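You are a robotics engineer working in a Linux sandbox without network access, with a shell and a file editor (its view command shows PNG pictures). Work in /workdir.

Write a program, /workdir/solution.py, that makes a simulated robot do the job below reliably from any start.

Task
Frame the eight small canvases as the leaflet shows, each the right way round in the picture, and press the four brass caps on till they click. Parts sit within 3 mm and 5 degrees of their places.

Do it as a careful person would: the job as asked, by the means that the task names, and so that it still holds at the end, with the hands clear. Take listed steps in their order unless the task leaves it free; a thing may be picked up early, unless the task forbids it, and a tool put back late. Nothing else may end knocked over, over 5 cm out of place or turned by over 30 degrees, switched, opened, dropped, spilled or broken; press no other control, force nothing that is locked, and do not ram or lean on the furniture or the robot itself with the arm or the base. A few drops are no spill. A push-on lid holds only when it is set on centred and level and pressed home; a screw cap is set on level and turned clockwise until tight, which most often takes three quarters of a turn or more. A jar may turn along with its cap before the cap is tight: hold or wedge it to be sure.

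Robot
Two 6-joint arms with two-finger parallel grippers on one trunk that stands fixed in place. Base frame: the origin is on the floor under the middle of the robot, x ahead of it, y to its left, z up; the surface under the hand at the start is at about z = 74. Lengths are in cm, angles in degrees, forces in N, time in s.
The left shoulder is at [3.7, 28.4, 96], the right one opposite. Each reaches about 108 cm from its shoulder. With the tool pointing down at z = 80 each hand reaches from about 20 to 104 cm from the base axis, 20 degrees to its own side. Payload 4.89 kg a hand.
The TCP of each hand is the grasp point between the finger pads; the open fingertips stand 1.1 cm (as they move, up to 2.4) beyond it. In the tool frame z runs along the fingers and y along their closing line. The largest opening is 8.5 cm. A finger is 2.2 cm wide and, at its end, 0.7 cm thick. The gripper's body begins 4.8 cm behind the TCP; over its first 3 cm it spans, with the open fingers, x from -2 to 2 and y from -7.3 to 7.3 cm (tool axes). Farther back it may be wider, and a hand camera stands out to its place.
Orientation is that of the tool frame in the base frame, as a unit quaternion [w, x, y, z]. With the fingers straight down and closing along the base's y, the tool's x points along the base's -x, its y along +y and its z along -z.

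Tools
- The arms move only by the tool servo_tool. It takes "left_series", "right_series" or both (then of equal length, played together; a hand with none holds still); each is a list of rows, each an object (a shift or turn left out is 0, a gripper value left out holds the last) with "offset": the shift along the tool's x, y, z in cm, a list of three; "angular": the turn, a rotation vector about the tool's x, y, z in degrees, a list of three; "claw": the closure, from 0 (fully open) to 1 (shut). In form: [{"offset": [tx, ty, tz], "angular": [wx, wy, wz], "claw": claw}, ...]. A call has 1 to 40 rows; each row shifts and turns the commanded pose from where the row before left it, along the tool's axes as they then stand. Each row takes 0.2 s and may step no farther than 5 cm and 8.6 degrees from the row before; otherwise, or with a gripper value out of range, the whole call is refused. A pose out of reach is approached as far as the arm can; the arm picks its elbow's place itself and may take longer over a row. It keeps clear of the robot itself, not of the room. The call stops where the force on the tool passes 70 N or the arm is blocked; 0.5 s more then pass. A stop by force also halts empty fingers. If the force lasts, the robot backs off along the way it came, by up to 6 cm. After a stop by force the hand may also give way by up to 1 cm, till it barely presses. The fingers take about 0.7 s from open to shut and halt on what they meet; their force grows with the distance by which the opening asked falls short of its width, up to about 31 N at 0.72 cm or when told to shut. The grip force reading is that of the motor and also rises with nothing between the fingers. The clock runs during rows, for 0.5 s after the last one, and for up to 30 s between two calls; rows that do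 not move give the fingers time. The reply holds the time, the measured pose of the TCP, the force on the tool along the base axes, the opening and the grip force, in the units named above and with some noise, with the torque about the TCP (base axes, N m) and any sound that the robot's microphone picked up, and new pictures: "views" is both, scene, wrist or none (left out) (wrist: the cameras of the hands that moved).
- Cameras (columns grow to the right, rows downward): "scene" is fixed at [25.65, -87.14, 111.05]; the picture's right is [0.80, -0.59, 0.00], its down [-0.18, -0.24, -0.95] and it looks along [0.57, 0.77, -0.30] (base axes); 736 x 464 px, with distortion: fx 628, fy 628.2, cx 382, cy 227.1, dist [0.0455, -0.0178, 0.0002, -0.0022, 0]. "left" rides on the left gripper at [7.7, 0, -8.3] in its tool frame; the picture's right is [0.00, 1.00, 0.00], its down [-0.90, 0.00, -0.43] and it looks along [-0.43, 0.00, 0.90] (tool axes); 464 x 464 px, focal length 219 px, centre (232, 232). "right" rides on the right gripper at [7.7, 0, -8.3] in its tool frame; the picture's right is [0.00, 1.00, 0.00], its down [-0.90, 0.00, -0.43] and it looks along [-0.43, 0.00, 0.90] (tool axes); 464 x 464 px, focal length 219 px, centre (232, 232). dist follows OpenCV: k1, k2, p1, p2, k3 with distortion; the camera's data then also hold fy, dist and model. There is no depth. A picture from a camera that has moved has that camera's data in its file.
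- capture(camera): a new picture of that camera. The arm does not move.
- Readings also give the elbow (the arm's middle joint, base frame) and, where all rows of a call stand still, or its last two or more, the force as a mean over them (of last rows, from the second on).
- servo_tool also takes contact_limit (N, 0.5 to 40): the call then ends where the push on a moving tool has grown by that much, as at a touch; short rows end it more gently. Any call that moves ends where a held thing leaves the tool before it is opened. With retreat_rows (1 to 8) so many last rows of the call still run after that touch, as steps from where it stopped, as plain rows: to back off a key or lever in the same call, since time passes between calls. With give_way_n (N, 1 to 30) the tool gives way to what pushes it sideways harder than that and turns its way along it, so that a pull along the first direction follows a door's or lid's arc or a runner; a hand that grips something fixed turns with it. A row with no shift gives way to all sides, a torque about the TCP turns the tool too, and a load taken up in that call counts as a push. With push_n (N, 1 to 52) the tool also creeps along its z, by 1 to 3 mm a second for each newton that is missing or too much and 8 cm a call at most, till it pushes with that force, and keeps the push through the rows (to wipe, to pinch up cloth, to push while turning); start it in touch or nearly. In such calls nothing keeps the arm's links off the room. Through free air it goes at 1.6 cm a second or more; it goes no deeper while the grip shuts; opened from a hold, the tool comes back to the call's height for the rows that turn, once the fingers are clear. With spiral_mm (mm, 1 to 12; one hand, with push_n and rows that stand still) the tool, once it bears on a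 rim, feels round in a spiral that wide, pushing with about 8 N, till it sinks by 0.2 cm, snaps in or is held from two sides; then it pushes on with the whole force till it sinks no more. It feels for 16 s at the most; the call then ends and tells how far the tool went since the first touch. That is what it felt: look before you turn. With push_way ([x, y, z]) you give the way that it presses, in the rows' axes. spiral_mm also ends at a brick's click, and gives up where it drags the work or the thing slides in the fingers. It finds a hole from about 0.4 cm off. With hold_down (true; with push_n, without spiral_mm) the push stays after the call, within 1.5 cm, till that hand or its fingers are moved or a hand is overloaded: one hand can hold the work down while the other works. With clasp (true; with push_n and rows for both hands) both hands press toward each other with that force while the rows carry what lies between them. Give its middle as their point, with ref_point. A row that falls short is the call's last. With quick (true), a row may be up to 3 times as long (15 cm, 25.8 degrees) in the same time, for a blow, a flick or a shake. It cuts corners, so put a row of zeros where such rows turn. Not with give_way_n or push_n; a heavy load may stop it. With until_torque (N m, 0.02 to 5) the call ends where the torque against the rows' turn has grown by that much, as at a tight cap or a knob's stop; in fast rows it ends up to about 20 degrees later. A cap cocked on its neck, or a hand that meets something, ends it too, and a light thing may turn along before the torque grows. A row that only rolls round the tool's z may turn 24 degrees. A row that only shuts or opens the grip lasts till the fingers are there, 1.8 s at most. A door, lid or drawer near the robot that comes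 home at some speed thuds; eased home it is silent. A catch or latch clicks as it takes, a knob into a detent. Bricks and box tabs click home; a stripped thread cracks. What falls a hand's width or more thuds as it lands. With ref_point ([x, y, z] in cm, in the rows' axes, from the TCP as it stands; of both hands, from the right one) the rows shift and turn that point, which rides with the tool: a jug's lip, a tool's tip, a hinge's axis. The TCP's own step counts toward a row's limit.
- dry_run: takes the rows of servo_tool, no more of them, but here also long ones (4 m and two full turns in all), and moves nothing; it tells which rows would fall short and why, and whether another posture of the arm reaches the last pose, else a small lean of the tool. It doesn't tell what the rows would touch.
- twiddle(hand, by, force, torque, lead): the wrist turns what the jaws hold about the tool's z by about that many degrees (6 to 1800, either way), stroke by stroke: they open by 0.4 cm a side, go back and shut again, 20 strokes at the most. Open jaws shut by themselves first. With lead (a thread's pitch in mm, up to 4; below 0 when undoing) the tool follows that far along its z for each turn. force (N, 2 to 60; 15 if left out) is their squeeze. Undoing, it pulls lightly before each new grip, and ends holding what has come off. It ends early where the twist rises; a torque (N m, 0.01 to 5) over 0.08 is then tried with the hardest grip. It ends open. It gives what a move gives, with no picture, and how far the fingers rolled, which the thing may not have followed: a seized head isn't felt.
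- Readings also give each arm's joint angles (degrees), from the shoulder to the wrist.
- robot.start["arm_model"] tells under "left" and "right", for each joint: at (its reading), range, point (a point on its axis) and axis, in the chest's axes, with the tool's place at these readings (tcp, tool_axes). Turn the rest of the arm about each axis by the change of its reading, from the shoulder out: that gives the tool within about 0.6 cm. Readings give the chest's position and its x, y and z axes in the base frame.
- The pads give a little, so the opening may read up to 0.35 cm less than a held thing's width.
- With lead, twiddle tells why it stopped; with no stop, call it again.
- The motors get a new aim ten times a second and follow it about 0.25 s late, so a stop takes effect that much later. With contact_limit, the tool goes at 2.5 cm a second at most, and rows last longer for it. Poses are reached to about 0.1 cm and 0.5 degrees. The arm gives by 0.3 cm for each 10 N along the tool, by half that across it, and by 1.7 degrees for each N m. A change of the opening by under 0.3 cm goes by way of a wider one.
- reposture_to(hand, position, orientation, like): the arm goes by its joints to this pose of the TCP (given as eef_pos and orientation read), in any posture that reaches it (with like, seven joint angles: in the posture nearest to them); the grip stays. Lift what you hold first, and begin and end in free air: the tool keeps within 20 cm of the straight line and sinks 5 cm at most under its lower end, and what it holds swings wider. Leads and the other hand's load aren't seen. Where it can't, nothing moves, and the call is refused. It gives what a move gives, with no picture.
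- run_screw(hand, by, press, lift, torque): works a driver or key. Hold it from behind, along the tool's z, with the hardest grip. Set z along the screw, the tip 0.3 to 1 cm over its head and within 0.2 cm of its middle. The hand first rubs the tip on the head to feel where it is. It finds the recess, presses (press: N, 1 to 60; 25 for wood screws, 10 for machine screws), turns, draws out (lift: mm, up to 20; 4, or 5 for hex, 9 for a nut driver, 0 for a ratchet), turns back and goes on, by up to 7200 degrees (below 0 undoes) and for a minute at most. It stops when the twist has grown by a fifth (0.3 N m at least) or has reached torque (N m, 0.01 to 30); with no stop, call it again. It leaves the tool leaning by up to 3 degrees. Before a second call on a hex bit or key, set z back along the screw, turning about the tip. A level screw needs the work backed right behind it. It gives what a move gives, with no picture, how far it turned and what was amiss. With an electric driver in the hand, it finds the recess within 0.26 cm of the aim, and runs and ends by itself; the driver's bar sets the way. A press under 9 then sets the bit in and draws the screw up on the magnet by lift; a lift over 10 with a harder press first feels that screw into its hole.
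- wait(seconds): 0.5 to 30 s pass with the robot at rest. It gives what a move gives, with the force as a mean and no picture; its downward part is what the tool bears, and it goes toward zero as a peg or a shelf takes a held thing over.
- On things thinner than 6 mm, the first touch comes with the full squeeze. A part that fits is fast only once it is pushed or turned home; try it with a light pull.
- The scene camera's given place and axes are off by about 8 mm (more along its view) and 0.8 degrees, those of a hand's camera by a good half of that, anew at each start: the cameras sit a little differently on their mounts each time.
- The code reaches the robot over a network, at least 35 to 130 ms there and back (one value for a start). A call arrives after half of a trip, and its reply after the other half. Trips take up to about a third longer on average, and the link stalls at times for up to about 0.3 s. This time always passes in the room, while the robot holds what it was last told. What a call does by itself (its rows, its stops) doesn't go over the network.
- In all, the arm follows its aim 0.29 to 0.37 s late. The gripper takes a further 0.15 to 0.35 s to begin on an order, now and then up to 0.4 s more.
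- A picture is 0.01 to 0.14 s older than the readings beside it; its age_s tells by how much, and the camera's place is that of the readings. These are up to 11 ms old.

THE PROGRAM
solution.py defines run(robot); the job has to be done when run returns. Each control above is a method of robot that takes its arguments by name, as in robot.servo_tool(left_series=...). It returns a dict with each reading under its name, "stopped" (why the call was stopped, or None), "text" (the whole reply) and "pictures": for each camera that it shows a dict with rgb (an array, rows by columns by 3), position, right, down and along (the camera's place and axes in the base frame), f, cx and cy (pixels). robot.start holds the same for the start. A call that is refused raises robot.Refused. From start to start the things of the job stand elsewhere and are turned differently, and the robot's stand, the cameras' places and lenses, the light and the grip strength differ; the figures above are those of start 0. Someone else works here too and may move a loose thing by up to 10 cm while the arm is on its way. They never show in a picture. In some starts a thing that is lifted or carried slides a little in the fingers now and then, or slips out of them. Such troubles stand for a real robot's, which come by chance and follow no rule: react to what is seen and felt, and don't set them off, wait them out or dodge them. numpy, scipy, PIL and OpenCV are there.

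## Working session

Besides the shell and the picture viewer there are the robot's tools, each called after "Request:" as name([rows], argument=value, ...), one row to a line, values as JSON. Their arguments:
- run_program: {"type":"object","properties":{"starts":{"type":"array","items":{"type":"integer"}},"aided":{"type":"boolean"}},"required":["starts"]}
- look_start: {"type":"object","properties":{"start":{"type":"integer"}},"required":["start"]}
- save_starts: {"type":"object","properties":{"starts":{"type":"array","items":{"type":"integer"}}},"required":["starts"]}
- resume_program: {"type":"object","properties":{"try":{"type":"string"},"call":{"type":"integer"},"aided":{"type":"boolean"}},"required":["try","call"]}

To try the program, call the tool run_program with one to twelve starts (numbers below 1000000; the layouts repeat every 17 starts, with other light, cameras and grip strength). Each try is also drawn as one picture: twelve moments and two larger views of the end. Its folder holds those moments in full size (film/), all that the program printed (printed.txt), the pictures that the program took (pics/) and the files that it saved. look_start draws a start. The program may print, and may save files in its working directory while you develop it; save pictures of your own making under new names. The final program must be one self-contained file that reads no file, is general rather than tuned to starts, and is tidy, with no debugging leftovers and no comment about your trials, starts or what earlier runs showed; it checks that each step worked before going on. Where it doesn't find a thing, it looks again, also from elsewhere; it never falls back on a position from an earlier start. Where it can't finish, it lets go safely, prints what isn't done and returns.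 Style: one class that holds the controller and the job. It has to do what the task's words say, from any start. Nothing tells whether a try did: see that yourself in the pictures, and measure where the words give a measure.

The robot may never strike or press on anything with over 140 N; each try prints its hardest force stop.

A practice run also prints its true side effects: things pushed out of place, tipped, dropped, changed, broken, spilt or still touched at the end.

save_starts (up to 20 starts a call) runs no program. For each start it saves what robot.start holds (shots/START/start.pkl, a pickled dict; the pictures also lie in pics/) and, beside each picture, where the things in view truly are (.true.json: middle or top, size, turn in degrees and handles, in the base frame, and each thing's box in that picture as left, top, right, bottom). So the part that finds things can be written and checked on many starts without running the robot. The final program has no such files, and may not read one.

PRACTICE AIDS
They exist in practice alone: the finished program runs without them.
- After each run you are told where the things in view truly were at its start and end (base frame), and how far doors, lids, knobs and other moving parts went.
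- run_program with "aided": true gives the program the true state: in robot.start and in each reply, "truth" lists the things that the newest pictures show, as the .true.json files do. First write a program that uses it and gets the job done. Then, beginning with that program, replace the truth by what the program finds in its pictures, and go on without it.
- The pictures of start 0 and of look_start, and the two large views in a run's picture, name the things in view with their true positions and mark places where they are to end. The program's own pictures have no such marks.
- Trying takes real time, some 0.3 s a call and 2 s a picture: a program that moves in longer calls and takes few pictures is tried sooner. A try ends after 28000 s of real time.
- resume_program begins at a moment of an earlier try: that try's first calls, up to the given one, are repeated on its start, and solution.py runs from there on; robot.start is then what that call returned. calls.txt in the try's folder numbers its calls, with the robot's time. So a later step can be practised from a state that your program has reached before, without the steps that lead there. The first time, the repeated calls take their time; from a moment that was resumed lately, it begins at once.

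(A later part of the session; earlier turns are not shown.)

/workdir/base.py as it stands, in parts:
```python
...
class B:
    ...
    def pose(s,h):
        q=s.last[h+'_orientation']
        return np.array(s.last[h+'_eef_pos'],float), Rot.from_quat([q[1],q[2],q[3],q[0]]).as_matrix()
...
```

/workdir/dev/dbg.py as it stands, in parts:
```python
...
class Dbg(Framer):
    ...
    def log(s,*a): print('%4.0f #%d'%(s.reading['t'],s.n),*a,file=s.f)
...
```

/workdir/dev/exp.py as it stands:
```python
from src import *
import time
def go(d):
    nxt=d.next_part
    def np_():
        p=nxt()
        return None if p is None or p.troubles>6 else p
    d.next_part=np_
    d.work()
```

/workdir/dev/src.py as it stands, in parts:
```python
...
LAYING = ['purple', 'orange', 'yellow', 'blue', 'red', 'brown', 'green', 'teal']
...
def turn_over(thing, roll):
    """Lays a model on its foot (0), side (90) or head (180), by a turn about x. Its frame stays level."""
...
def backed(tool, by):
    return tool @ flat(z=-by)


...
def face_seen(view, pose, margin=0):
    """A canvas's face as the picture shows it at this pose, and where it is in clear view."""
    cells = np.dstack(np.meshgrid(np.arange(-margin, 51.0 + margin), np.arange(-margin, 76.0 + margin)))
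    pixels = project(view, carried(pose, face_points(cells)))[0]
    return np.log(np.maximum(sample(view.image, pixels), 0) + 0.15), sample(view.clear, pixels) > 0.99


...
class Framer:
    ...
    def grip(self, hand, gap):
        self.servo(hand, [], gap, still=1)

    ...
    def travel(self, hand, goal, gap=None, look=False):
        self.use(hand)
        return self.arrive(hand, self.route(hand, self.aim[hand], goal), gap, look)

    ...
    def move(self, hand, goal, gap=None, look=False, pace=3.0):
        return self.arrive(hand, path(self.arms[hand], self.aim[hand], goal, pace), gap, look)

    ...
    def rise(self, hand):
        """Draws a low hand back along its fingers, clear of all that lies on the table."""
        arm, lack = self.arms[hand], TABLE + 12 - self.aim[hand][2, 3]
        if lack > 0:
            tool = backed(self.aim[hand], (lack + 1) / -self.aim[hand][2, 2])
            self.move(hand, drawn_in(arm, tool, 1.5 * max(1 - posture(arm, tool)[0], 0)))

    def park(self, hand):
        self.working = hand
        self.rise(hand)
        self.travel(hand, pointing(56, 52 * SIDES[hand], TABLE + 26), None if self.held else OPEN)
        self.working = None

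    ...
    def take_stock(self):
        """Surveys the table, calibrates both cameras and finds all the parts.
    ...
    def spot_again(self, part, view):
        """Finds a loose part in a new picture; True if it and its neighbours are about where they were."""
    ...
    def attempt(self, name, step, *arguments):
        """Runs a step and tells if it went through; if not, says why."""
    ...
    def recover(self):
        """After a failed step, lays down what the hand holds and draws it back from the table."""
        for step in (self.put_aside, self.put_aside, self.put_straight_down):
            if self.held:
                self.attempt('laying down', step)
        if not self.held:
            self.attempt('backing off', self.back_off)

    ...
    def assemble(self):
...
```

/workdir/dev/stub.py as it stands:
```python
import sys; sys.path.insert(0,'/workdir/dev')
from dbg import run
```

```bash
cd /workdir; grep -n "def " dev/src.py | sed -n 1,140p | awk '{printf "%s ", $0} END{print ""}' | sed 's/  */ /g' | cut -c1-5000; sed -n 285,322p dev/src.py; sed -n 1028,1215p dev/src.py
```

```text
123:def flat(x=0.0, y=0.0, z=0.0, yaw=0.0): 129:def framed(place, axes): 135:def stepped(step): 140:def step_between(first, second): 146:def inverse(pose): 150:def carried(pose, points): 154:def raised(pose, by): 158:def yaw_of(pose): 162:def levelled(pose, z): 166:def wrapped(angle): 170:def unit(vectors): 174:def ramp(values, zero, one): 178:def margins(polygon, points): 183:def corners(low, high): 187:def slab(size, x=0.0, y=0.0, z=0.0): 193:def ring(radius, x, y, z, count=16): 200:def ridge_points(points, spacing=0.2): 217:def skin_points(low, high): 224:def new_thing(name, kind, size, solids, holes=(), screens=()): 247:def new_board(pose=None, fitted=()): 266:def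 new_canvas(colour): 274:def new_rail(name): 285:def new_cap(): 291:def turn_over(thing, roll): 302:def twisted(thing, angle): 307:def aloft(part): 312:def tipping(part): 321:def fingertip(gap): 326:def pointing(x, y, z, yaw=0.0, lean=0.0, bank=0.0): 332:def backed(tool, by): 336:def camera_at(x, y, z, yaw=0.0, lean=0.0): 341:def gripper_boxes(least, most): 353:def distance_to_boxes(points, low, high): 361:def arm_measures(start, hand): 369: def apart(a, b): 378:def posture(arm, tool): 389:def strain(arm, tool): 402:def drawn_in(arm, tool, by): 408:def path(arm, start, goal, pace=4.5): 421:def new_grip(width, yaw, ahead, height, lean, bank, style, spare=1.0, cost=0.0): 429:def deep_grips(part): 439:def grips(part): 474:def project(view, points): 481:def rays_through(view, pixels): 487:def sample(image, pixels): 491:def clear_of_hand(view): 506:def cast(view, pixels, things, own, owners): 529:def outline(view, thing, others): 560:def edge_offsets(view, pixels, normals, steps, reach): 576:def pixel_slopes(view, pose, points, normals): 585:def edge_terms(view, thing, others, reach): 595:def face_points(cells): 600:def face_seen(view, pose, margin=0): 607:def brush_terms(view, thing, others, reach): 636:def robust_step(offsets, weights, slopes, reach, drift, slack): 651:def fit_model(thing, start, views, others, slack, reaches, terms_of=edge_terms): 674:def resemblance(canvas, pose, view): 679: def pattern(logs): 687:def plain_paint(pose, view): 699:def hollowness(cap, pose, views): 712:def likeness(image, kind): 724:def top_view(views, kind, grid, heights): 737:def level_grid(window, cell, level): 742:def sightings(thing, views, window, level): 776:def table_outline(views): 789:def standing_points(views): 820: def __init__(self, robot): 840: def tool(self, hand): 844: def gap(self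, hand): 847: def servo(self, hand, poses, gap=None, still=0, **options): 876: def follow(self, hand, goal, travelled): 893: def go(self, hand, goal, pace=4.5, **options): 896: def grip(self, hand, gap): 899: def route(self, hand, start, goal, pace=4.5): 915: def travel(self, hand, goal, gap=None, look=False): 919: def arrive(self, hand, poses, gap=None, look=False): 926: def move(self, hand, goal, gap=None, look=False, pace=3.0): 929: def use(self, hand): 935: def rise(self, hand): 942: def park(self, hand): 950: def others(self, *things): 955: def cloud(self, *without): 961: def room_for(self, tool, least, most, cloud): 968: def table_margin(self, points): 971: def footing(self, thing, pose, cloud): 979: def view(self, hand, picture): 997: def look_from(self, hand, tool): 1000: def survey(self, hand, x, lean): 1005: def calibrate(self, hand): 1030: def check(self, thing, start, views, slack=LYING): 1036: def distance(view): 1059: def paint_shows(self, thing, pose, views): 1068: def possible(self, thing, pose): 1081: def guesses(self, thing, views, window, levels): 1089: def find(self, thing, views, starts, fallen=False): 1117: def look_round(self, thing, guess, levels): 1130: def search(self, thing): 1147: def overlook(self, hand, x, y, height): 1157: def track_board(self, view): 1165: def by_edges(start): 1184: def take_stock(self): 1216: def places(self, part): 1230: def holds(self, choices, pose, cloud=None, placing=False): 1247: def plan(self, part): 1273: def plan_righting(self, part, picks, cloud): 1286: def tipping_spot(self, part, arm, grip, cloud): 1288: def effort(spot): 1295: def stopover(self, part, way, onward, cloud): 1303: def effort(spot): 1311: def free_spot(self, part, cloud, effort, turn=30): 1328: def board_station(self): 1357: def handle(self, station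): 1376: def draw_board_near(self): 1402: def all_there(self, view): 1420: def spot_again(self, part, view): 1431: def pick(self, part): 1450: def grasp(self, part, hand, grip): 1464: def rescue(self, part): 1475: def level_rail(self): 1483: def kept_low(self, poses, cloud): 1492: def carry(self, goal): 1502: def cost(pose): 1521: def gauge(self, view): 1547: def let_go(self): 1554: def lay_down(self, spot): 1566: def tip_over(self, spot): 1576: def line_up(self, goal): 1586: def take_aim(self, place, height): 1603: def fit(self, place): 1630: def set_down(self, tool): 1636: def seat_canvas(self, tool, entry): 1639: def step_past(self, tool, level): 1653: def slide_home(self, tool): 1655: def height(): 
def new_cap():
    profile = [(0.8, 0.0), (0.84, 0.2), (0.84, 1.13), (0.67, 1.36), (0.38, 1.52), (0.1, 1.57)]
    points = np.concatenate([ring(radius, 0, 0, z, 24) for radius, z in profile])
    return new_thing('cap', 'cap', CAP, [(points, 'brass')], [(0, 0, -1)])


def turn_over(thing, roll):
    """Lays a model on its foot (0), side (90) or head (180), by a turn about x. Its frame stays level."""
    turn = stepped([0, 0, 0, roll - thing.roll, 0, 0])
    size = abs(carried(turn, thing.size))
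    move = flat(z=size[2] / 2) @ turn @ flat(z=-thing.size[2] / 2)
    thing.low, thing.high = np.sort(carried(move, [thing.low, thing.high]), 0)
    thing.skin = carried(move, thing.skin)
    thing.ridges = carried(turn, thing.ridges) + np.outer((1, 0, 0, 0), move[:3, 3])
    thing.size, thing.roll = size, roll


def twisted(thing, angle):
    """The step that turns a thing about its lengthwise middle line."""
    return flat(z=thing.size[2] / 2) @ stepped([0, 0, 0, angle, 0, 0]) @ flat(z=-thing.size[2] / 2)


def aloft(part):
    """Whether a loose part lies on something other than the table."""
    return part.pose is not None and part.pose[2, 3] > TABLE + 0.3


def tipping(part):
    """The pose, on its edge, from which a part settles one side nearer to upright."""
    angle, setback = TIPPING[part.kind]
    turn = stepped([0, -setback, 0, -angle, 0, 0])
    return raised(turn, -carried(turn, slab(part.size))[:, 2].min())


# ---------------------------------------------------------------- arm and gripper

def fingertip(gap):
    """How far the fingertips stand beyond the TCP at this opening."""
        return True

    def check(self, thing, start, views, slack=LYING):
        """The fit of a thing near a starting pose, or None if the pictures don't show it there.

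        A canvas that has been seen from close by is known by its brushwork, and so is a board
        that carries such canvases. A cap on the frame mirrors the paint, which blurs its outline.
        """
        def distance(view):
            return np.linalg.norm(view.pose[:3, 3] - start[:3, 3])

        views = sorted(views, key=distance)[:4]
        if thing.kind == 'canvas' and thing.faces and not thing.roll:
            fit = fit_model(thing, start, views, [], slack, (12, 10, 6, 3, 2), brush_terms)
            return fit if fit.seen > 20 and fit.support > 0.4 else None
        reach = np.clip(0.8 * views[0].focal / distance(views[0]), 3, 14)
        fit = fit_model(thing, start, views, self.others(thing), slack, np.geomspace(reach, 2, 5).round())
        mirroring = thing.kind == 'cap' and fit.pose[2, 3] > TABLE + 1.5
        if fit.seen < 12 or fit.support < (0.4 if mirroring else 0.6):
            return None
        if mirroring:
            return None if self.paint_shows(thing, fit.pose, views) else fit
        if thing.kind != 'canvas':
            painted = fit_model(thing, fit.pose, views, [], SEATED, (4, 2), brush_terms)
            return None if painted.seen > 20 and painted.support < 0.25 else fit
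        best = max(views, key=lambda view: face_seen(view, fit.pose)[1].mean().round(1))
        if thing.roll:
            return fit if plain_paint(fit.pose, best) == thing.name else None
        right, reversed_ = (resemblance(thing, fit.pose @ flat(yaw=turn), best) for turn in (0, 180))
        return fit if right > max(0.45, reversed_ + 0.15) else None

    def paint_shows(self, thing, pose, views):
        """Whether the brushwork that a thing at this pose would hide is seen all the same."""
        board, model = copy(self.board), copy(thing)
        board.faces = sorted(board.faces, key=lambda face: np.linalg.norm((board.pose @ face[0] - pose)[:2, 3]))[:1]
        model.pose = pose
        whole, rest = (np.concatenate([brush_terms(view, board, others, 2)[1] for view in views])
                       for others in ([], [model]))
        return whole.sum() - rest.sum() > 0.5 * (len(whole) - len(rest)) + 0.1

    def possible(self, thing, pose):
        """Whether a thing can lie at this pose: over the table, not in another thing, not in mid-air."""
        along = np.linspace(-0.35, 0.35, 9) if thing.kind == 'rail' else [0]
        points = carried(pose, [(x, 0, 1 if thing.kind in ('board', 'canvas') else 0.5) for x in along] * thing.size)
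        room = np.inf
        for other in self.others(thing):
            stout = (other.high - other.low).min(1) > 0.6
            local = carried(inverse(other.pose), points)
            room = min(room, distance_to_boxes(local, other.low[stout], other.high[stout]))
        if thing.kind == 'cap' and (room < 0.5 or min(room, points[0, 2] - TABLE) > 1.25):
            return False
        return room > 0.3 and margins(self.table, points).mean() > -3

    def guesses(self, thing, views, window, levels):
        """The possible poses, best first, at which the pictures look most like the thing."""
        scored = [entry for level in levels for entry in sightings(thing, views, window, TABLE + level)]
        poses = [pose for _, pose in sorted(scored, key=lambda entry: -entry[0]) if self.possible(thing, pose)]
        if thing is self.board and thing.pose is not None:
            poses = [pose @ flat(yaw=0 if pose[:3, 0] @ thing.pose[:3, 0] > 0 else 180) for pose in poses]
        return poses[:12]

    def find(self, thing, views, starts, fallen=False):
        """Fits a thing from several starting poses; sets its pose to the best fit, if there is one.

        A thing that may have fallen is also tried tilted, off the table top and on its other sides.
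        A rail's twist is left out of its pose, since closing fingers undo it. A cap's outline is much
        the same on every side, so its hole decides.
        """
        trials = [trial for trial in TRIALS[thing.kind] if fallen or not any(trial[:2])]
        best, best_roll = None, thing.roll
        for start, (roll, twist, x, y, yaw) in product(starts, trials):
            if best and best.support > 0.85 and (twist or (roll, twist, x, y, yaw) == trials[0]):
                break
            turn_over(thing, roll)
            pose = start @ flat(x, y, 0, yaw) @ twisted(thing, twist)
            fit = self.check(thing, pose, views, FALLEN[thing.kind] if fallen else LYING)
            if fit and fallen and abs(carried(fit.pose, slab(thing.size * (1, 1, 0)))[:, 2] - TABLE).max() < 0.6:
                fit = self.check(thing, levelled(fit.pose, TABLE), views)
                if fit and thing.kind == 'cap':
                    fit.support += 0.3 * hollowness(thing, fit.pose, views)
            if (fit and fit.spread[:2].max() < 0.12 and self.possible(thing, fit.pose)
                    and (not best or fit.support > best.support)):
                best, best_roll = fit, roll
        turn_over(thing, best_roll)
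        if best:
            twist = np.degrees(np.arctan2(*best.pose[2, 1:3])) if thing.kind == 'rail' else 0
            thing.pose, thing.sure = best.pose @ twisted(thing, -twist), True
        return bool(best)

    def look_round(self, thing, guess, levels):
        """Looks for a thing from three sides, at and around a pose."""
        x, y = guess[:2, 3]
        hand = self.working
        if not self.held and (not hand or y * SIDES[hand] < -15):
            hand = 'left' if y > 0 else 'right'
        height = 27 if thing.kind in ('board', 'rail') else 21
        views = [self.overlook(hand, x + ahead, y + side, height) for ahead, side in ((0, -10), (6, 0), (0, 10))]
        if thing is not self.board and not self.track_board(views[1]):
            self.search(self.board)
        starts = self.guesses(thing, views, ((x - 16, x + 16), (y - 16, y + 16)), levels)
        return self.find(thing, views, starts + [guess], fallen=True)

    def search(self, thing):
        """Looks for a thing round where it last was, then wherever on the table something is like it."""
        levels = LEVELS[:1] if thing is self.board else LEVELS
        if self.working:
            self.rise(self.working)
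        if thing.pose is not None and self.look_round(thing, thing.pose, levels):
            return
        visited = []
        for x, lean in SURVEYS:
            views = [view for hand in ([self.working] if self.held else SIDES) for view in self.survey(hand, x, lean)]
            for guess in self.guesses(thing, views, ROOM, levels)[:6]:
                if all(np.linalg.norm((guess - other)[:2, 3]) > 6 for other in visited):
                    visited.append(guess)
                    if self.look_round(thing, guess, levels):
                        return
        raise RuntimeError('it is nowhere to be seen')

    def overlook(self, hand, x, y, height):
        """A picture of a spot from as nearly above it as the arm can."""
        for back in range(5, 60, 3):
            way = unit(np.array([x, y]) - self.arms[hand].base[:2])
            lean = np.clip(np.degrees(np.arctan2(back, height)) - 15, 0, 30)
            tool = camera_at(*((x, y) - back * way), TABLE + height, np.degrees(np.arctan2(*way[::-1])), lean)
            if posture(self.arms[hand], tool)[0] > 1 and self.room_for(tool, OPEN, OPEN, self.cloud()) > 3:
                break
        return self.look_from(hand, tool)

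    def track_board(self, view):
        """Brings the board's pose up to date; False if it isn't where it was.

        Its edges tell the pose best, but the canvases on it are harder to mistake.
        """
        board = self.board
        others = [other for other in self.others(board) if np.linalg.norm((other.pose - view.tool)[:2, 3]) < 32]

        def by_edges(start):
            return fit_model(board, start, [view], others, 2 * STEADY, (5, 4, 3, 2, 2))

        fit = by_edges(board.pose)
        painted = fit_model(board, board.pose, [view], others, 8 * STEADY, (12, 6, 3, 2), brush_terms)
        if painted.seen > 20:
            if painted.support < 0.25:
                return False
            if fit.support < 0.7 or np.linalg.norm((painted.pose - fit.pose)[:2, 3]) > 0.35:
                fit = by_edges(painted.pose)
        elif fit.seen < 10:
            return True
        elif fit.support < 0.7:
            fit = fit_model(board, board.pose, [view], others, 8 * STEADY, (14, 10, 6, 4, 2, 2))
            if fit.support < 0.5 or fit.spread[:2].max() > 0.04:
                return False
        board.pose = fit.pose
        return True

    def take_stock(self):
        """Surveys the table, calibrates both cameras and finds all the parts.

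        Short rails are found before long ones, so that none is taken for the end of a long one.
        """
        for hand in SIDES:
            self.park(hand)
        taken = []
        for x, lean in SURVEYS[:1] + SURVEYS:
            views = [view for hand in SIDES for view in self.survey(hand, x, lean)]
            taken += views
            self.board.pose = next(iter(self.guesses(self.board, views, ROOM, LEVELS[:1])), None)
            if self.board.pose is not None and self.calibrate('right') and self.calibrate('left'):
                break
        else:
            raise RuntimeError('the board was not found')
        self.board.pose = self.board.pose @ flat(yaw=0 if self.board.pose[0, 1] > 0 else 180)
        for view in taken:
            view.pose = view.given @ self.mount[view.hand]
        self.table = table_outline(taken)
        points = standing_points(views)
        self.standing = points[(abs(carried(inverse(self.board.pose), points)) > (17, 13, 99)).any(1)]
        for view in views:
            view.table = self.table
        for part in sorted(self.parts, key=lambda part: (part.kind == 'cap', part.size[0])):
            self.find(part, views, self.guesses(part, views, ROOM, LEVELS[:1]))
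        for part in self.parts:
            if part.pose is None:
                self.attempt(part.name, self.search, part)

    # ------------------------------------------------------------ planning
```

```bash
cd /workdir; cat > dev/exp_flip.py <<'E'
import src
from src import *
from dbg import P
def go(d):
    d.take_stock()
    d.attempt('board',d.draw_board_near)
    real=src.plain_paint
    ps=[p for n in LAYING[:2] for p in d.parts if p.name==n]
    for p in ps:
        plan=d.plan(p); hand,grip=plan.hand,plan.grip
        d.spot_again(p,d.travel(hand,backed(p.pose@grip.tool,9),grip.opening,True))
        view=d.move(hand,backed(p.pose@grip.tool,p.size[2]+.6),look=True)
        if d.spot_again(p,view): p.faces=[(np.eye(4),face_seen(view,p.pose))]
        d.rise(hand)
        src.plain_paint=lambda pose,view: p.name
        turn_over(p,180)
        for k in range(4):
            if p.sure:
                if not d.attempt('FAKE '+p.name,d.bring,p): d.recover()
        src.plain_paint=real
        d.log('STATE faked',p.name,p.roll,p.sure)
        nxt=type(d).next_part
        def np_():
            return None if p.place is not None or p.troubles>6 else nxt(d)
        d.next_part=np_
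        d.assemble()
        d.log('STATE done',p.name,p.place is not None,p.troubles)
        print(p.name,p.place is not None,p.troubles)
    d.park(d.working)
E
cp dev/exp_flip.py dev/exp.py; cp dev/stub.py solution.py
```

```text
(no output)
```

Request:
run_program(starts=[105,3,7,10,12,15], aided=true)

```text
start 105: the program ran to its end; ended at 906 s after 288 calls; force stops 0; side effects: none; picture: runs/042_start105/film.png
truly, at the start (base frame, cm): backing board middle [83.0, 14.6, 76.2], turned -92.0 degrees; blue mini canvas middle [91.6, 60.9, 74.8], turned -75.0 degrees; yellow mini canvas middle [65.0, 41.3, 74.8], turned -155.0 degrees; orange mini canvas middle [91.6, 49.3, 74.8], turned -60.0 degrees; purple mini canvas middle [77.1, 37.4, 74.8], turned 88.0 degrees; teal mini canvas middle [95.3, 38.9, 74.8], turned 116.0 degrees; green mini canvas middle [71.5, 66.1, 74.8], turned -36.0 degrees; brown mini canvas middle [68.9, 54.1, 74.8], turned 85.0 degrees; red mini canvas middle [79.9, 44.5, 74.8], turned -85.0 degrees; long frame rail middle [86.6, -6.8, 75.2], turned 3.0 degrees; long frame rail middle [79.6, -14.3, 75.2], turned -1.0 degrees; short frame rail middle [76.5, -18.5, 75.2], turned 1.0 degrees; short frame rail middle [73.4, -25.9, 75.2], turned 3.0 degrees; corner cap middle [92.7, -19.2, 74.8], turned -88.0 degrees; corner cap middle [90.8, -24.0, 74.8], turned -109.0 degrees; corner cap middle [105.9, -19.3, 74.8], turned -104.0 degrees
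truly, at the end (base frame, cm): backing board middle [76.2, 12.6, 76.2], turned -88.0 degrees; blue mini canvas middle [91.6, 60.9, 74.8], turned -75.0 degrees; yellow mini canvas middle [65.0, 41.3, 74.8], turned -155.0 degrees; orange mini canvas middle [81.0, 54.0, 74.8], turned 0.0 degrees; purple mini canvas middle [80.9, 3.2, 75.9], turned -88.0 degrees; teal mini canvas middle [95.3, 38.9, 74.8], turned 116.0 degrees; green mini canvas middle [71.5, 66.1, 74.8], turned -36.0 degrees; brown mini canvas middle [68.9, 54.1, 74.8], turned 85.0 degrees; red mini canvas middle [79.9, 44.5, 74.8], turned -85.0 degrees; long frame rail middle [86.6, -6.8, 75.2], turned 3.0 degrees; long frame rail middle [79.6, -14.3, 75.2], turned -1.0 degrees; short frame rail middle [76.5, -18.5, 75.2], turned 1.0 degrees; short frame rail middle [73.4, -25.9, 75.2], turned 3.0 degrees; corner cap middle [92.7, -19.2, 74.8], turned -88.0 degrees; corner cap middle [90.8, -24.0, 74.8], turned -109.0 degrees; corner cap middle [105.9, -19.3, 74.8], turned -104.0 degrees
purple True 0.9
orange: it keeps moving
orange: it keeps moving
orange: it keeps moving
orange: it keeps moving
orange: it keeps moving
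orange: it keeps moving
orange: it keeps moving
orange False 7

start 3: the program ran to its end; ended at 1173 s after 341 calls; force stops 0; side effects: none; picture: runs/042_start3/film.png
truly, at the start (base frame, cm): backing board middle [83.0, 14.6, 76.2], turned -92.0 degrees; blue mini canvas middle [91.6, 60.9, 74.8], turned -75.0 degrees; yellow mini canvas middle [65.0, 41.3, 74.8], turned -155.0 degrees; orange mini canvas middle [91.6, 49.3, 74.8], turned -60.0 degrees; purple mini canvas middle [77.1, 37.4, 74.8], turned 88.0 degrees; teal mini canvas middle [95.3, 38.9, 74.8], turned 116.0 degrees; green mini canvas middle [71.5, 66.1, 74.8], turned -36.0 degrees; brown mini canvas middle [68.9, 54.1, 74.8], turned 85.0 degrees; red mini canvas middle [79.9, 44.5, 74.8], turned -85.0 degrees; long frame rail middle [86.6, -6.8, 75.2], turned 3.0 degrees; long frame rail middle [79.6, -14.3, 75.2], turned -1.0 degrees; short frame rail middle [76.5, -18.5, 75.2], turned 1.0 degrees; short frame rail middle [73.4, -25.9, 75.2], turned 3.0 degrees; corner cap middle [92.7, -19.2, 74.8], turned -88.0 degrees; corner cap middle [90.8, -24.0, 74.8], turned -109.0 degrees; corner cap middle [105.9, -19.3, 74.8], turned -104.0 degrees
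truly, at the end (base frame, cm): backing board middle [75.0, 12.5, 76.2], turned -91.0 degrees; blue mini canvas middle [91.6, 60.9, 74.8], turned -75.0 degrees; yellow mini canvas middle [65.0, 41.3, 74.8], turned -155.0 degrees; orange mini canvas middle [68.9, -42.3, 74.8], turned 180.0 degrees; purple mini canvas middle [81.1, 54.5, 74.8], turned 0.0 degrees; teal mini canvas middle [95.3, 38.9, 74.8], turned 116.0 degrees; green mini canvas middle [71.5, 66.1, 74.8], turned -36.0 degrees; brown mini canvas middle [68.9, 54.1, 74.8], turned 85.0 degrees; red mini canvas middle [79.9, 44.5, 74.8], turned -85.0 degrees; long frame rail middle [86.6, -6.8, 75.2], turned 3.0 degrees; long frame rail middle [79.6, -14.3, 75.2], turned -1.0 degrees; short frame rail middle [76.5, -18.5, 75.2], turned 1.0 degrees; short frame rail middle [73.4, -25.9, 75.2], turned 3.0 degrees; corner cap middle [92.7, -19.2, 74.8], turned -88.0 degrees; corner cap middle [90.8, -24.0, 74.8], turned -109.0 degrees; corner cap middle [105.9, -19.3, 74.8], turned -104.0 degrees
purple: it keeps moving
purple: it keeps moving
purple: it keeps moving
purple: it keeps moving
purple: it keeps moving
purple: it keeps moving
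purple: it keeps moving
purple False 7
purple: it keeps moving
purple: it keeps moving
purple: it keeps moving
orange False 0

start 7: the program ran to its end; ended at 918 s after 294 calls; force stops 0; side effects: none; picture: runs/042_start7/film.png
truly, at the start (base frame, cm): backing board middle [82.5, 12.1, 76.2], turned 174.0 degrees; blue mini canvas middle [83.7, 56.3, 74.8], turned 78.0 degrees; yellow mini canvas middle [66.7, 30.3, 74.8], turned 86.0 degrees; orange mini canvas middle [102.1, 41.9, 74.8], turned -116.0 degrees; purple mini canvas middle [81.2, 30.3, 74.8], turned 91.0 degrees; teal mini canvas middle [90.7, 31.5, 74.8], turned -89.0 degrees; green mini canvas middle [69.8, 49.9, 74.8], turned -96.0 degrees; brown mini canvas middle [69.7, 40.0, 74.8], turned 107.0 degrees; red mini canvas middle [81.2, 44.8, 74.8], turned 122.0 degrees; long frame rail middle [83.2, -12.1, 75.2], turned 1.0 degrees; long frame rail middle [80.0, -17.3, 75.2], turned 4.0 degrees; short frame rail middle [80.3, -23.6, 75.2], turned 2.0 degrees; short frame rail middle [79.1, -39.0, 75.2], turned -98.0 degrees; corner cap middle [99.3, -23.9, 74.8], turned -106.0 degrees; corner cap middle [93.1, -38.0, 74.8], turned 131.0 degrees; corner cap middle [94.6, -30.2, 74.8], turned -153.0 degrees
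truly, at the end (base frame, cm): backing board middle [79.4, 4.1, 76.2], turned -178.0 degrees; blue mini canvas middle [83.7, 56.3, 74.8], turned 78.0 degrees; yellow mini canvas middle [66.7, 30.3, 74.8], turned 86.0 degrees; orange mini canvas middle [80.9, 32.6, 74.8], turned 180.0 degrees; purple mini canvas middle [88.7, 8.9, 75.9], turned 2.0 degrees; teal mini canvas middle [90.7, 31.5, 74.8], turned -89.0 degrees; green mini canvas middle [69.8, 49.9, 74.8], turned -96.0 degrees; brown mini canvas middle [69.7, 40.0, 74.8], turned 107.0 degrees; red mini canvas middle [81.2, 44.8, 74.8], turned 122.0 degrees; long frame rail middle [83.2, -12.1, 75.2], turned 1.0 degrees; long frame rail middle [80.0, -17.3, 75.2], turned 4.0 degrees; short frame rail middle [80.3, -23.6, 75.2], turned 2.0 degrees; short frame rail middle [79.1, -39.0, 75.2], turned -98.0 degrees; corner cap middle [99.3, -23.9, 74.8], turned -106.0 degrees; corner cap middle [93.1, -38.0, 74.8], turned 131.0 degrees; corner cap middle [94.6, -30.2, 74.8], turned -153.0 degrees
purple True 0.9
orange: it keeps moving
orange: it keeps moving
orange: it keeps moving
orange: it keeps moving
orange: it keeps moving
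orange: it keeps moving
orange: it keeps moving
orange False 7

start 10: the program ran to its end; ended at 1095 s after 325 calls; force stops 0; side effects: none; picture: runs/042_start10/film.png
truly, at the start (base frame, cm): backing board middle [84.7, 8.7, 76.2], turned 100.0 degrees; blue mini canvas middle [87.0, 56.1, 74.8], turned -146.0 degrees; yellow mini canvas middle [65.6, 30.9, 74.8], turned 172.0 degrees; orange mini canvas middle [95.3, 41.5, 74.8], turned 5.0 degrees; purple mini canvas middle [82.1, 32.5, 74.8], turned 168.0 degrees; teal mini canvas middle [95.6, 31.6, 74.8], turned -106.0 degrees; green mini canvas middle [74.6, 58.1, 74.8], turned -18.0 degrees; brown mini canvas middle [72.0, 45.6, 74.8], turned -3.0 degrees; red mini canvas middle [85.5, 43.7, 74.8], turned -96.0 degrees; long frame rail middle [90.2, -12.5, 75.2], turned 1.0 degrees; long frame rail middle [78.9, -17.8, 75.2], turned -5.0 degrees; short frame rail middle [106.1, -33.9, 75.2], turned 82.0 degrees; short frame rail middle [80.4, -32.4, 75.2], turned 135.0 degrees; corner cap middle [96.9, -21.6, 74.8], turned -98.0 degrees; corner cap middle [96.2, -40.1, 74.8], turned 97.0 degrees; corner cap middle [100.8, -20.7, 74.8], turned -160.0 degrees
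truly, at the end (base frame, cm): backing board middle [76.0, 6.8, 76.2], turned 92.0 degrees; blue mini canvas middle [87.0, 56.1, 74.8], turned -146.0 degrees; yellow mini canvas middle [65.6, 30.9, 74.8], turned 172.0 degrees; orange mini canvas middle [78.0, 35.6, 74.8], turned 180.0 degrees; purple mini canvas middle [81.0, -2.6, 75.9], turned -88.0 degrees; teal mini canvas middle [95.6, 31.6, 74.8], turned -106.0 degrees; green mini canvas middle [74.6, 58.1, 74.8], turned -18.0 degrees; brown mini canvas middle [72.0, 45.6, 74.8], turned -3.0 degrees; red mini canvas middle [85.5, 43.7, 74.8], turned -96.0 degrees; long frame rail middle [90.2, -12.5, 75.2], turned 1.0 degrees; long frame rail middle [78.9, -17.8, 75.2], turned -5.0 degrees; short frame rail middle [106.1, -33.9, 75.2], turned 82.0 degrees; short frame rail middle [80.4, -32.4, 75.2], turned 135.0 degrees; corner cap middle [96.9, -21.6, 74.8], turned -98.0 degrees; corner cap middle [96.2, -40.1, 74.8], turned 97.0 degrees; corner cap middle [100.8, -20.7, 74.8], turned -160.0 degrees
purple: it keeps moving
purple: it keeps moving
purple True 2.9000000000000004
orange: it keeps moving
orange: it keeps moving
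orange: it keeps moving
orange: it keeps moving
orange: it keeps moving
orange: it keeps moving
orange: it keeps moving
orange False 7

start 12: the program ran to its end; ended at 987 s after 294 calls; force stops 0; side effects: none; picture: runs/042_start12/film.png
truly, at the start (base frame, cm): backing board middle [86.0, 3.3, 76.2], turned 95.0 degrees; blue mini canvas middle [77.2, 47.4, 74.8], turned -18.0 degrees; yellow mini canvas middle [68.9, 25.2, 74.8], turned 95.0 degrees; orange mini canvas middle [90.5, 43.0, 74.8], turned 82.0 degrees; purple mini canvas middle [79.4, 26.7, 74.8], turned -110.0 degrees; teal mini canvas middle [98.1, 25.8, 74.8], turned -77.0 degrees; green mini canvas middle [80.3, 61.4, 74.8], turned -25.0 degrees; brown mini canvas middle [67.2, 34.5, 74.8], turned 88.0 degrees; red mini canvas middle [78.4, 37.4, 74.8], turned -109.0 degrees; long frame rail middle [80.5, -16.8, 75.2], turned -3.0 degrees; long frame rail middle [78.6, -22.5, 75.2], turned -5.0 degrees; short frame rail middle [78.1, -29.4, 75.2], turned 3.0 degrees; short frame rail middle [73.8, -44.5, 75.2], turned 113.0 degrees; corner cap middle [98.1, -25.3, 74.8], turned 92.0 degrees; corner cap middle [103.2, -26.9, 74.8], turned -166.0 degrees; corner cap middle [97.8, -35.3, 74.8], turned 24.0 degrees
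truly, at the end (base frame, cm): backing board middle [75.1, 3.4, 76.2], turned 91.0 degrees; blue mini canvas middle [77.2, 47.4, 74.8], turned -18.0 degrees; yellow mini canvas middle [68.9, 25.2, 74.8], turned 95.0 degrees; orange mini canvas middle [89.9, 42.6, 74.8], turned 0.0 degrees; purple mini canvas middle [79.7, -6.0, 75.9], turned -89.0 degrees; teal mini canvas middle [98.1, 25.8, 74.8], turned -77.0 degrees; green mini canvas middle [80.3, 61.4, 74.8], turned -25.0 degrees; brown mini canvas middle [67.2, 34.5, 74.8], turned 88.0 degrees; red mini canvas middle [78.4, 37.4, 74.8], turned -109.0 degrees; long frame rail middle [80.5, -16.8, 75.2], turned -3.0 degrees; long frame rail middle [78.6, -22.5, 75.2], turned -5.0 degrees; short frame rail middle [78.1, -29.4, 75.2], turned 3.0 degrees; short frame rail middle [73.8, -44.5, 75.2], turned 113.0 degrees; corner cap middle [98.1, -25.3, 74.8], turned 92.0 degrees; corner cap middle [103.2, -26.9, 74.8], turned -166.0 degrees; corner cap middle [97.8, -35.3, 74.8], turned 24.0 degrees
purple True 0.9
orange: it keeps moving
orange: it keeps moving
orange: it keeps moving
orange: it keeps moving
orange: it keeps moving
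orange: it keeps moving
orange: it keeps moving
orange False 7

start 15: the program ran to its end; ended at 405 s after 149 calls; force stops 0; side effects: none; picture: runs/042_start15/film.png
truly, at the start (base frame, cm): backing board middle [81.0, -5.0, 76.2], turned -90.0 degrees; blue mini canvas middle [83.8, 48.2, 74.8], turned 173.0 degrees; yellow mini canvas middle [71.7, 17.1, 74.8], turned 116.0 degrees; orange mini canvas middle [94.4, 30.1, 74.8], turned -154.0 degrees; purple mini canvas middle [85.8, 21.1, 74.8], turned 84.0 degrees; teal mini canvas middle [98.9, 7.5, 74.8], turned 37.0 degrees; green mini canvas middle [71.6, 42.3, 74.8], turned 131.0 degrees; brown mini canvas middle [70.9, 25.6, 74.8], turned 98.0 degrees; red mini canvas middle [81.8, 30.7, 74.8], turned -91.0 degrees; long frame rail middle [88.2, -24.8, 75.2], turned 3.0 degrees; long frame rail middle [79.5, -32.0, 75.2], turned 8.0 degrees; short frame rail middle [75.1, -38.7, 75.2], turned -5.0 degrees; short frame rail middle [75.7, -44.4, 75.2], turned 6.0 degrees; corner cap middle [96.5, -41.8, 74.8], turned 29.0 degrees; corner cap middle [90.0, -52.6, 74.8], turned 142.0 degrees; corner cap middle [102.7, -33.8, 74.8], turned 122.0 degrees
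truly, at the end (base frame, cm): backing board middle [77.1, -5.1, 76.2], turned -90.0 degrees; blue mini canvas middle [83.8, 48.2, 74.8], turned 173.0 degrees; yellow mini canvas middle [71.7, 17.1, 74.8], turned 116.0 degrees; orange mini canvas middle [81.5, -8.2, 75.9], turned -90.0 degrees; purple mini canvas middle [81.5, -14.8, 75.9], turned -90.0 degrees; teal mini canvas middle [98.9, 7.5, 74.8], turned 37.0 degrees; green mini canvas middle [71.6, 42.3, 74.8], turned 131.0 degrees; brown mini canvas middle [70.9, 25.6, 74.8], turned 98.0 degrees; red mini canvas middle [81.8, 30.7, 74.8], turned -91.0 degrees; long frame rail middle [88.2, -24.8, 75.2], turned 3.0 degrees; long frame rail middle [79.5, -32.0, 75.2], turned 8.0 degrees; short frame rail middle [75.1, -38.7, 75.2], turned -5.0 degrees; short frame rail middle [75.7, -44.4, 75.2], turned 6.0 degrees; corner cap middle [96.5, -41.8, 74.8], turned 29.0 degrees; corner cap middle [90.0, -52.6, 74.8], turned 142.0 degrees; corner cap middle [102.7, -33.8, 74.8], turned 122.0 degrees
purple True 0.9
FAKE orange: it slipped out of the fingers
orange True 0.45
```

```bash
cd /workdir; cp dev/bak/v041/solution.py solution.py; ls runs | tail -8
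```

```text
041_start98
041_start99
042_start10
042_start105
042_start12
042_start15
042_start3
042_start7
```

```bash
cd /workdir; cut -c1-210 runs/042_start105/log.txt | head -90
```

```text
  43 #19 calib right True [.13 -.01 1.32 .15 -.05 .21] (82.97 14.55 74.00 y88.42 t0.0) TRUE [83.0, 14.6] z74.0 y-92.0 t0
  68 #27 calib left True [-.41 -.20 .73 .08 .01 -.26] (82.97 14.55 74.00 y88.43 t0.0) TRUE [83.0, 14.6] z74.0 y-92.0 t0
  68 #27 stock; standing 235 missing []
  68 #27 ===== board
  68 #27 station (82.97 14.55 74.00 y-91.57 t0.0) -> (75.97 12.55 74.00 y-87.57 t0.0)
 105 #31   servo  err [0 0 0 0 0 0] F [-.07 .09 .33] T [-.02 -.03 .03] gap 3.37
 111 #34 station (76.18 12.58 74.00 y-87.59 t0.0) -> (76.18 12.58 74.00 y-87.59 t0.0)
 111 #34 plan purple (77.09 37.32 74.00 y87.99 t0.0) left (270, 0, 0) place (9.60 4.45 1.06 y0.00 t0.0) spot None 0.3s
 116 #35     fit  yellow v25 r0 sup 0.84 n 104 d [.01 -.04 0 0 0 -.27]
 118 #36     fit  board v26 r0 sup 1.00 n 45 d [.14 0 0 0 0 -.09]
 118 #36     fit  yellow v26 r0 sup 0.83 n 68 d [0 -.01 0 0 0 0]
 119 #37 ===== FAKE purple
 119 #37 plan purple (77.08 37.33 74.00 y87.93 t0.0) left (270, 0, 0) place None spot (78.00 36.00 74.00 y180.00 t0.0) 2.0s
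 124 #39     fit  board v28 r0 sup 0.99 n 45 d [.12 0 0 0 0 -.08]
 124 #39     fit  yellow v28 r0 sup 0.83 n 68 d [0 -.03 0 0 0 .02]
 129 #42   servo  err [0 0 0 0 0 0] F [-.06 -.01 -.02] T [-.02 -.01 .01] gap 5.07
 134 #45     fit  red v29 r0 sup 1.00 n 14 d [-.03 0 0 0 0 .32]
 137 #46   servo c6 left 0.05 err [-.05 -.02 -.05 -.08 -.12 -.08] F [-.60 -.40 .50] T [-.01 -.02 0] gap 5.07
 140 #47   servo c2.5 left 0.60 err [-.02 -.03 -.60 -.08 -.12 -.08] F [-.70 -1.00 1.00] T [-.02 .02 .01] gap 5.07 TOUCH
 140 #47 let go (-23.35 2.84 0.00 y-92.33 t0.0)
 145 #50 released purple (78.03 36.03 74.00 y-179.92 t0.0) TRUE [78.0, 36.0] z74.0 y-180.0 t0 board (76.18 12.58 74.00 y-87.59 t0.0)
 145 #50 ===== FAKE purple
 145 #50 plan purple (78.00 36.00 74.00 y180.00 t0.0) left tipping place None spot (81.00 54.00 74.00 y0.00 t0.0) 1.2s
 149 #51     fit  board v31 r0 sup 0.93 n 511 d [.09 -.07 0 0 0 -.06]
 149 #51     fit  orange v31 r0 sup 1.00 n 17 d [-.01 -.02 0 0 0 -.41]
 149 #51     fit  long rail v31 r0 sup 0.96 n 87 d [-.09 -.12 0 0 0 .16]
 149 #51     fit  long rail v31 r0 sup 0.90 n 58 d [-.09 -.14 0 0 0 1.00]
 149 #51     fit  short rail v31 r0 sup 1.00 n 29 d [-.07 -.25 0 0 0 .72]
 149 #51     fit  short rail v31 r0 sup 1.00 n 53 d [-.07 -.16 0 0 0 .44]
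 149 #51     fit  cap v31 r0 sup 1.00 n 38 d [-.07 -.19 0 0 0 -.04]
 149 #51     fit  cap v31 r0 sup 1.00 n 22 d [-.10 -.27 0 0 0 .05]
 149 #51     fit  cap v31 r0 sup 1.00 n 38 d [-.10 -.11 0 0 0 -.05]
 151 #52     fit  board v32 r0 sup 1.00 n 466 d [.16 -.02 0 0 0 -.07]
 151 #52     fit  long rail v32 r0 sup 1.00 n 80 d [-.04 -.20 0 0 0 .76]
 151 #52     fit  long rail v32 r0 sup 1.00 n 39 d [-.03 -.11 0 0 0 .91]
 151 #52     fit  short rail v32 r0 sup 1.00 n 1 d [0 -.06 0 0 0 .69]
 156 #55   servo  err [0 0 0 0 0 0] F [-.02 .04 .19] T [-.01 -.01 0] gap 5.12
 170 #60   servo c2.5 left 0.65 err [-.57 .03 -.32 0 .19 -.18] F [.20 -.50 .30] T [-.05 -.01 .02] gap 5.12 TOUCH
 170 #60 let go (-37.31 6.43 4.11 y87.91 t111.8)
 175 #63 released purple (81.03 50.12 78.11 y0.32 t111.8) TRUE [81.0, 54.3] z74.0 y0.0 t180 board (76.18 12.58 74.00 y-87.59 t0.0)
 175 #63 STATE faked purple 180 False
 175 #63 ===== purple
 175 #63 SEARCH purple (81.00 54.00 74.00 y0.00 t0.0) TRUE [81.0, 54.3] z74.0 y0.0 t180
 183 #66   rank purple v34 True r180:1.00
 183 #66 found purple roll 180 (81.04 54.32 74.00 y-0.51 t0.0) TRUE [81.0, 54.3] z74.0 y0.0 t180
 183 #66 ===== purple
 183 #66 plan purple (81.04 54.32 74.00 y-0.51 t0.0) left tipping place None spot (81.00 54.00 74.00 y0.00 t0.0) 1.5s
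 192 #67     fit  red v37 r0 sup 0.85 n 100 d [-.04 -.02 0 0 0 0]
 199 #71   servo  err [0 0 0 0 0 0] F [.15 -.18 .08] T [-.01 .01 .01] gap 5.09
 208 #76   servo c2.5 left 0.70 err [-.52 -.08 -.47 -.11 -.17 .15] F [-.10 .10 1.40] T [-.06 -.07 .05] gap 5.09 TOUCH
 208 #76 let go (-37.45 6.33 4.19 y87.32 t112.2)
 213 #79 released purple (80.93 50.27 78.19 y-0.27 t112.2) TRUE [80.9, 54.4] z74.0 y0.0 t0 board (76.18 12.58 74.00 y-87.59 t0.0)
 213 #79 ===== purple
 213 #79 SEARCH purple (81.00 54.00 74.00 y0.00 t0.0) TRUE [80.9, 54.4] z74.0 y0.0 t0
 221 #82   rank purple v40 True r0:1.00
 221 #82 found purple roll 0 (80.97 54.43 74.00 y0.08 t0.0) TRUE [80.9, 54.4] z74.0 y0.0 t0
 221 #82 ===== purple
 221 #82 plan purple (80.97 54.43 74.00 y0.08 t0.0) left (90, 0, 0) place (9.60 4.45 1.06 y0.00 t0.0) spot None 0.3s
 227 #83     fit  teal v43 r0 sup 1.00 n 38 d [.07 .09 0 0 0 -.03]
 234 #87   servo  err [0 0 0 0 0 0] F [-.22 -.06 .22] T [-.01 -.01 .03] gap 5.1
 246 #93   servo c4 left 0.03 err [-.01 .05 -.03 .11 -.04 -.09] F [1.20 .20 -.60] T [-.01 -.02 .01] gap 5.1
 248 #94   servo c5 left 0.55 err [.01 .03 -.55 .11 -.04 -.09] F [.30 -.10 .70] T [-.03 .04 -.04] gap 5.1 TOUCH
 248 #94 let go (9.57 4.45 1.11 y0.09 t0.0)
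 252 #97 released purple (80.97 3.20 75.11 y-87.48 t0.0) TRUE [80.9, 3.2] z75.1 y-88.0 t0 board (76.13 12.58 74.00 y-87.56 t0.0)
 252 #97 STATE done purple True 0.9
 252 #97 plan orange (91.69 49.31 74.00 y-59.77 t0.0) left (90, 0, 0) place (3.20 4.45 1.06 y0.00 t0.0) spot None 0.4s
 256 #98     fit  red v47 r0 sup 0.82 n 94 d [-.05 -.03 0 0 0 -.07]
 258 #99     fit  blue v48 r0 sup 1.00 n 47 d [-.05 -.04 0 0 0 -.33]
 260 #100 ===== FAKE orange
 260 #100 plan orange (91.64 49.36 74.00 y-59.96 t0.0) left (90, 0, 0) place None spot (90.00 48.00 74.00 y0.00 t0.0) 1.6s
 263 #101     fit  blue v49 r0 sup 1.00 n 76 d [-.04 -.04 0 0 0 -.34]
 263 #101     fit  red v49 r0 sup 0.83 n 97 d [-.05 -.03 0 0 0 -.06]
 269 #105   servo  err [0 0 0 0 0 0] F [.10 -.03 .19] T [.01 .01 -.03] gap 5.1
 274 #108     fit  blue v51 r0 sup 1.00 n 70 d [-.04 -.05 0 0 0 -.31]
 277 #109   servo c6 left 0.03 err [.03 -.01 -.03 .08 -.26 .16] F [-.10 0 .20] T [0 -.02 -.01] gap 5.1
 279 #110   servo c2.5 left 0.60 err [-.04 -.05 -.60 0 -.18 .16] F [.20 -.60 .80] T [-.02 .02 .01] gap 5.1 TOUCH
 279 #110 let go (-34.88 15.37 -0.00 y87.43 t0.0)
 284 #113 released orange (90.05 48.05 74.00 y-0.16 t0.0) TRUE [90.0, 48.0] z74.0 y0.0 t0 board (76.16 12.56 74.00 y-87.59 t0.0)
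 284 #113 ===== FAKE orange
 284 #113 plan orange (90.00 48.00 74.00 y0.00 t0.0) left tipping place None spot (81.00 54.00 74.00 y0.00 t0.0) 1.1s
 293 #114     fit  blue v53 r0 sup 1.00 n 138 d [-.02 -.04 0 0 0 -.52]
 293 #114     fit  green v53 r0 sup 1.00 n 138 d [.09 0 0 0 0 -.60]
 295 #115     fit  red v54 r0 sup 0.91 n 52 d [-.09 -.02 0 0 0 .01]
 295 #115     fit  green v54 r0 sup 0.98 n 138 d [.06 .05 0 0 0 -.39]
 295 #115     fit  teal v54 r0 sup 1.00 n 11 d [.09 0 0 0 0 .02]
 300 #118   servo  err [0 0 0 0 0 0] F [-.04 -.04 .19] T [-.01 0 -.03] gap 5.08
 310 #123   servo c2.5 left 0.60 err [-.45 .03 -.41 .18 -.02 -.18] F [0 -.20 1.40] T [-.04 -.02 .01] gap 5.08 TOUCH
 310 #123 let go (-37.46 6.44 4.08 y87.93 t112.0)
 314 #126 released orange (81.02 50.26 78.08 y0.34 t112.0) TRUE [81.0, 54.0] z74.0 y0.0 t180 board (76.16 12.56 74.00 y-87.59 t0.0)
 314 #126 STATE faked orange 180 False
```

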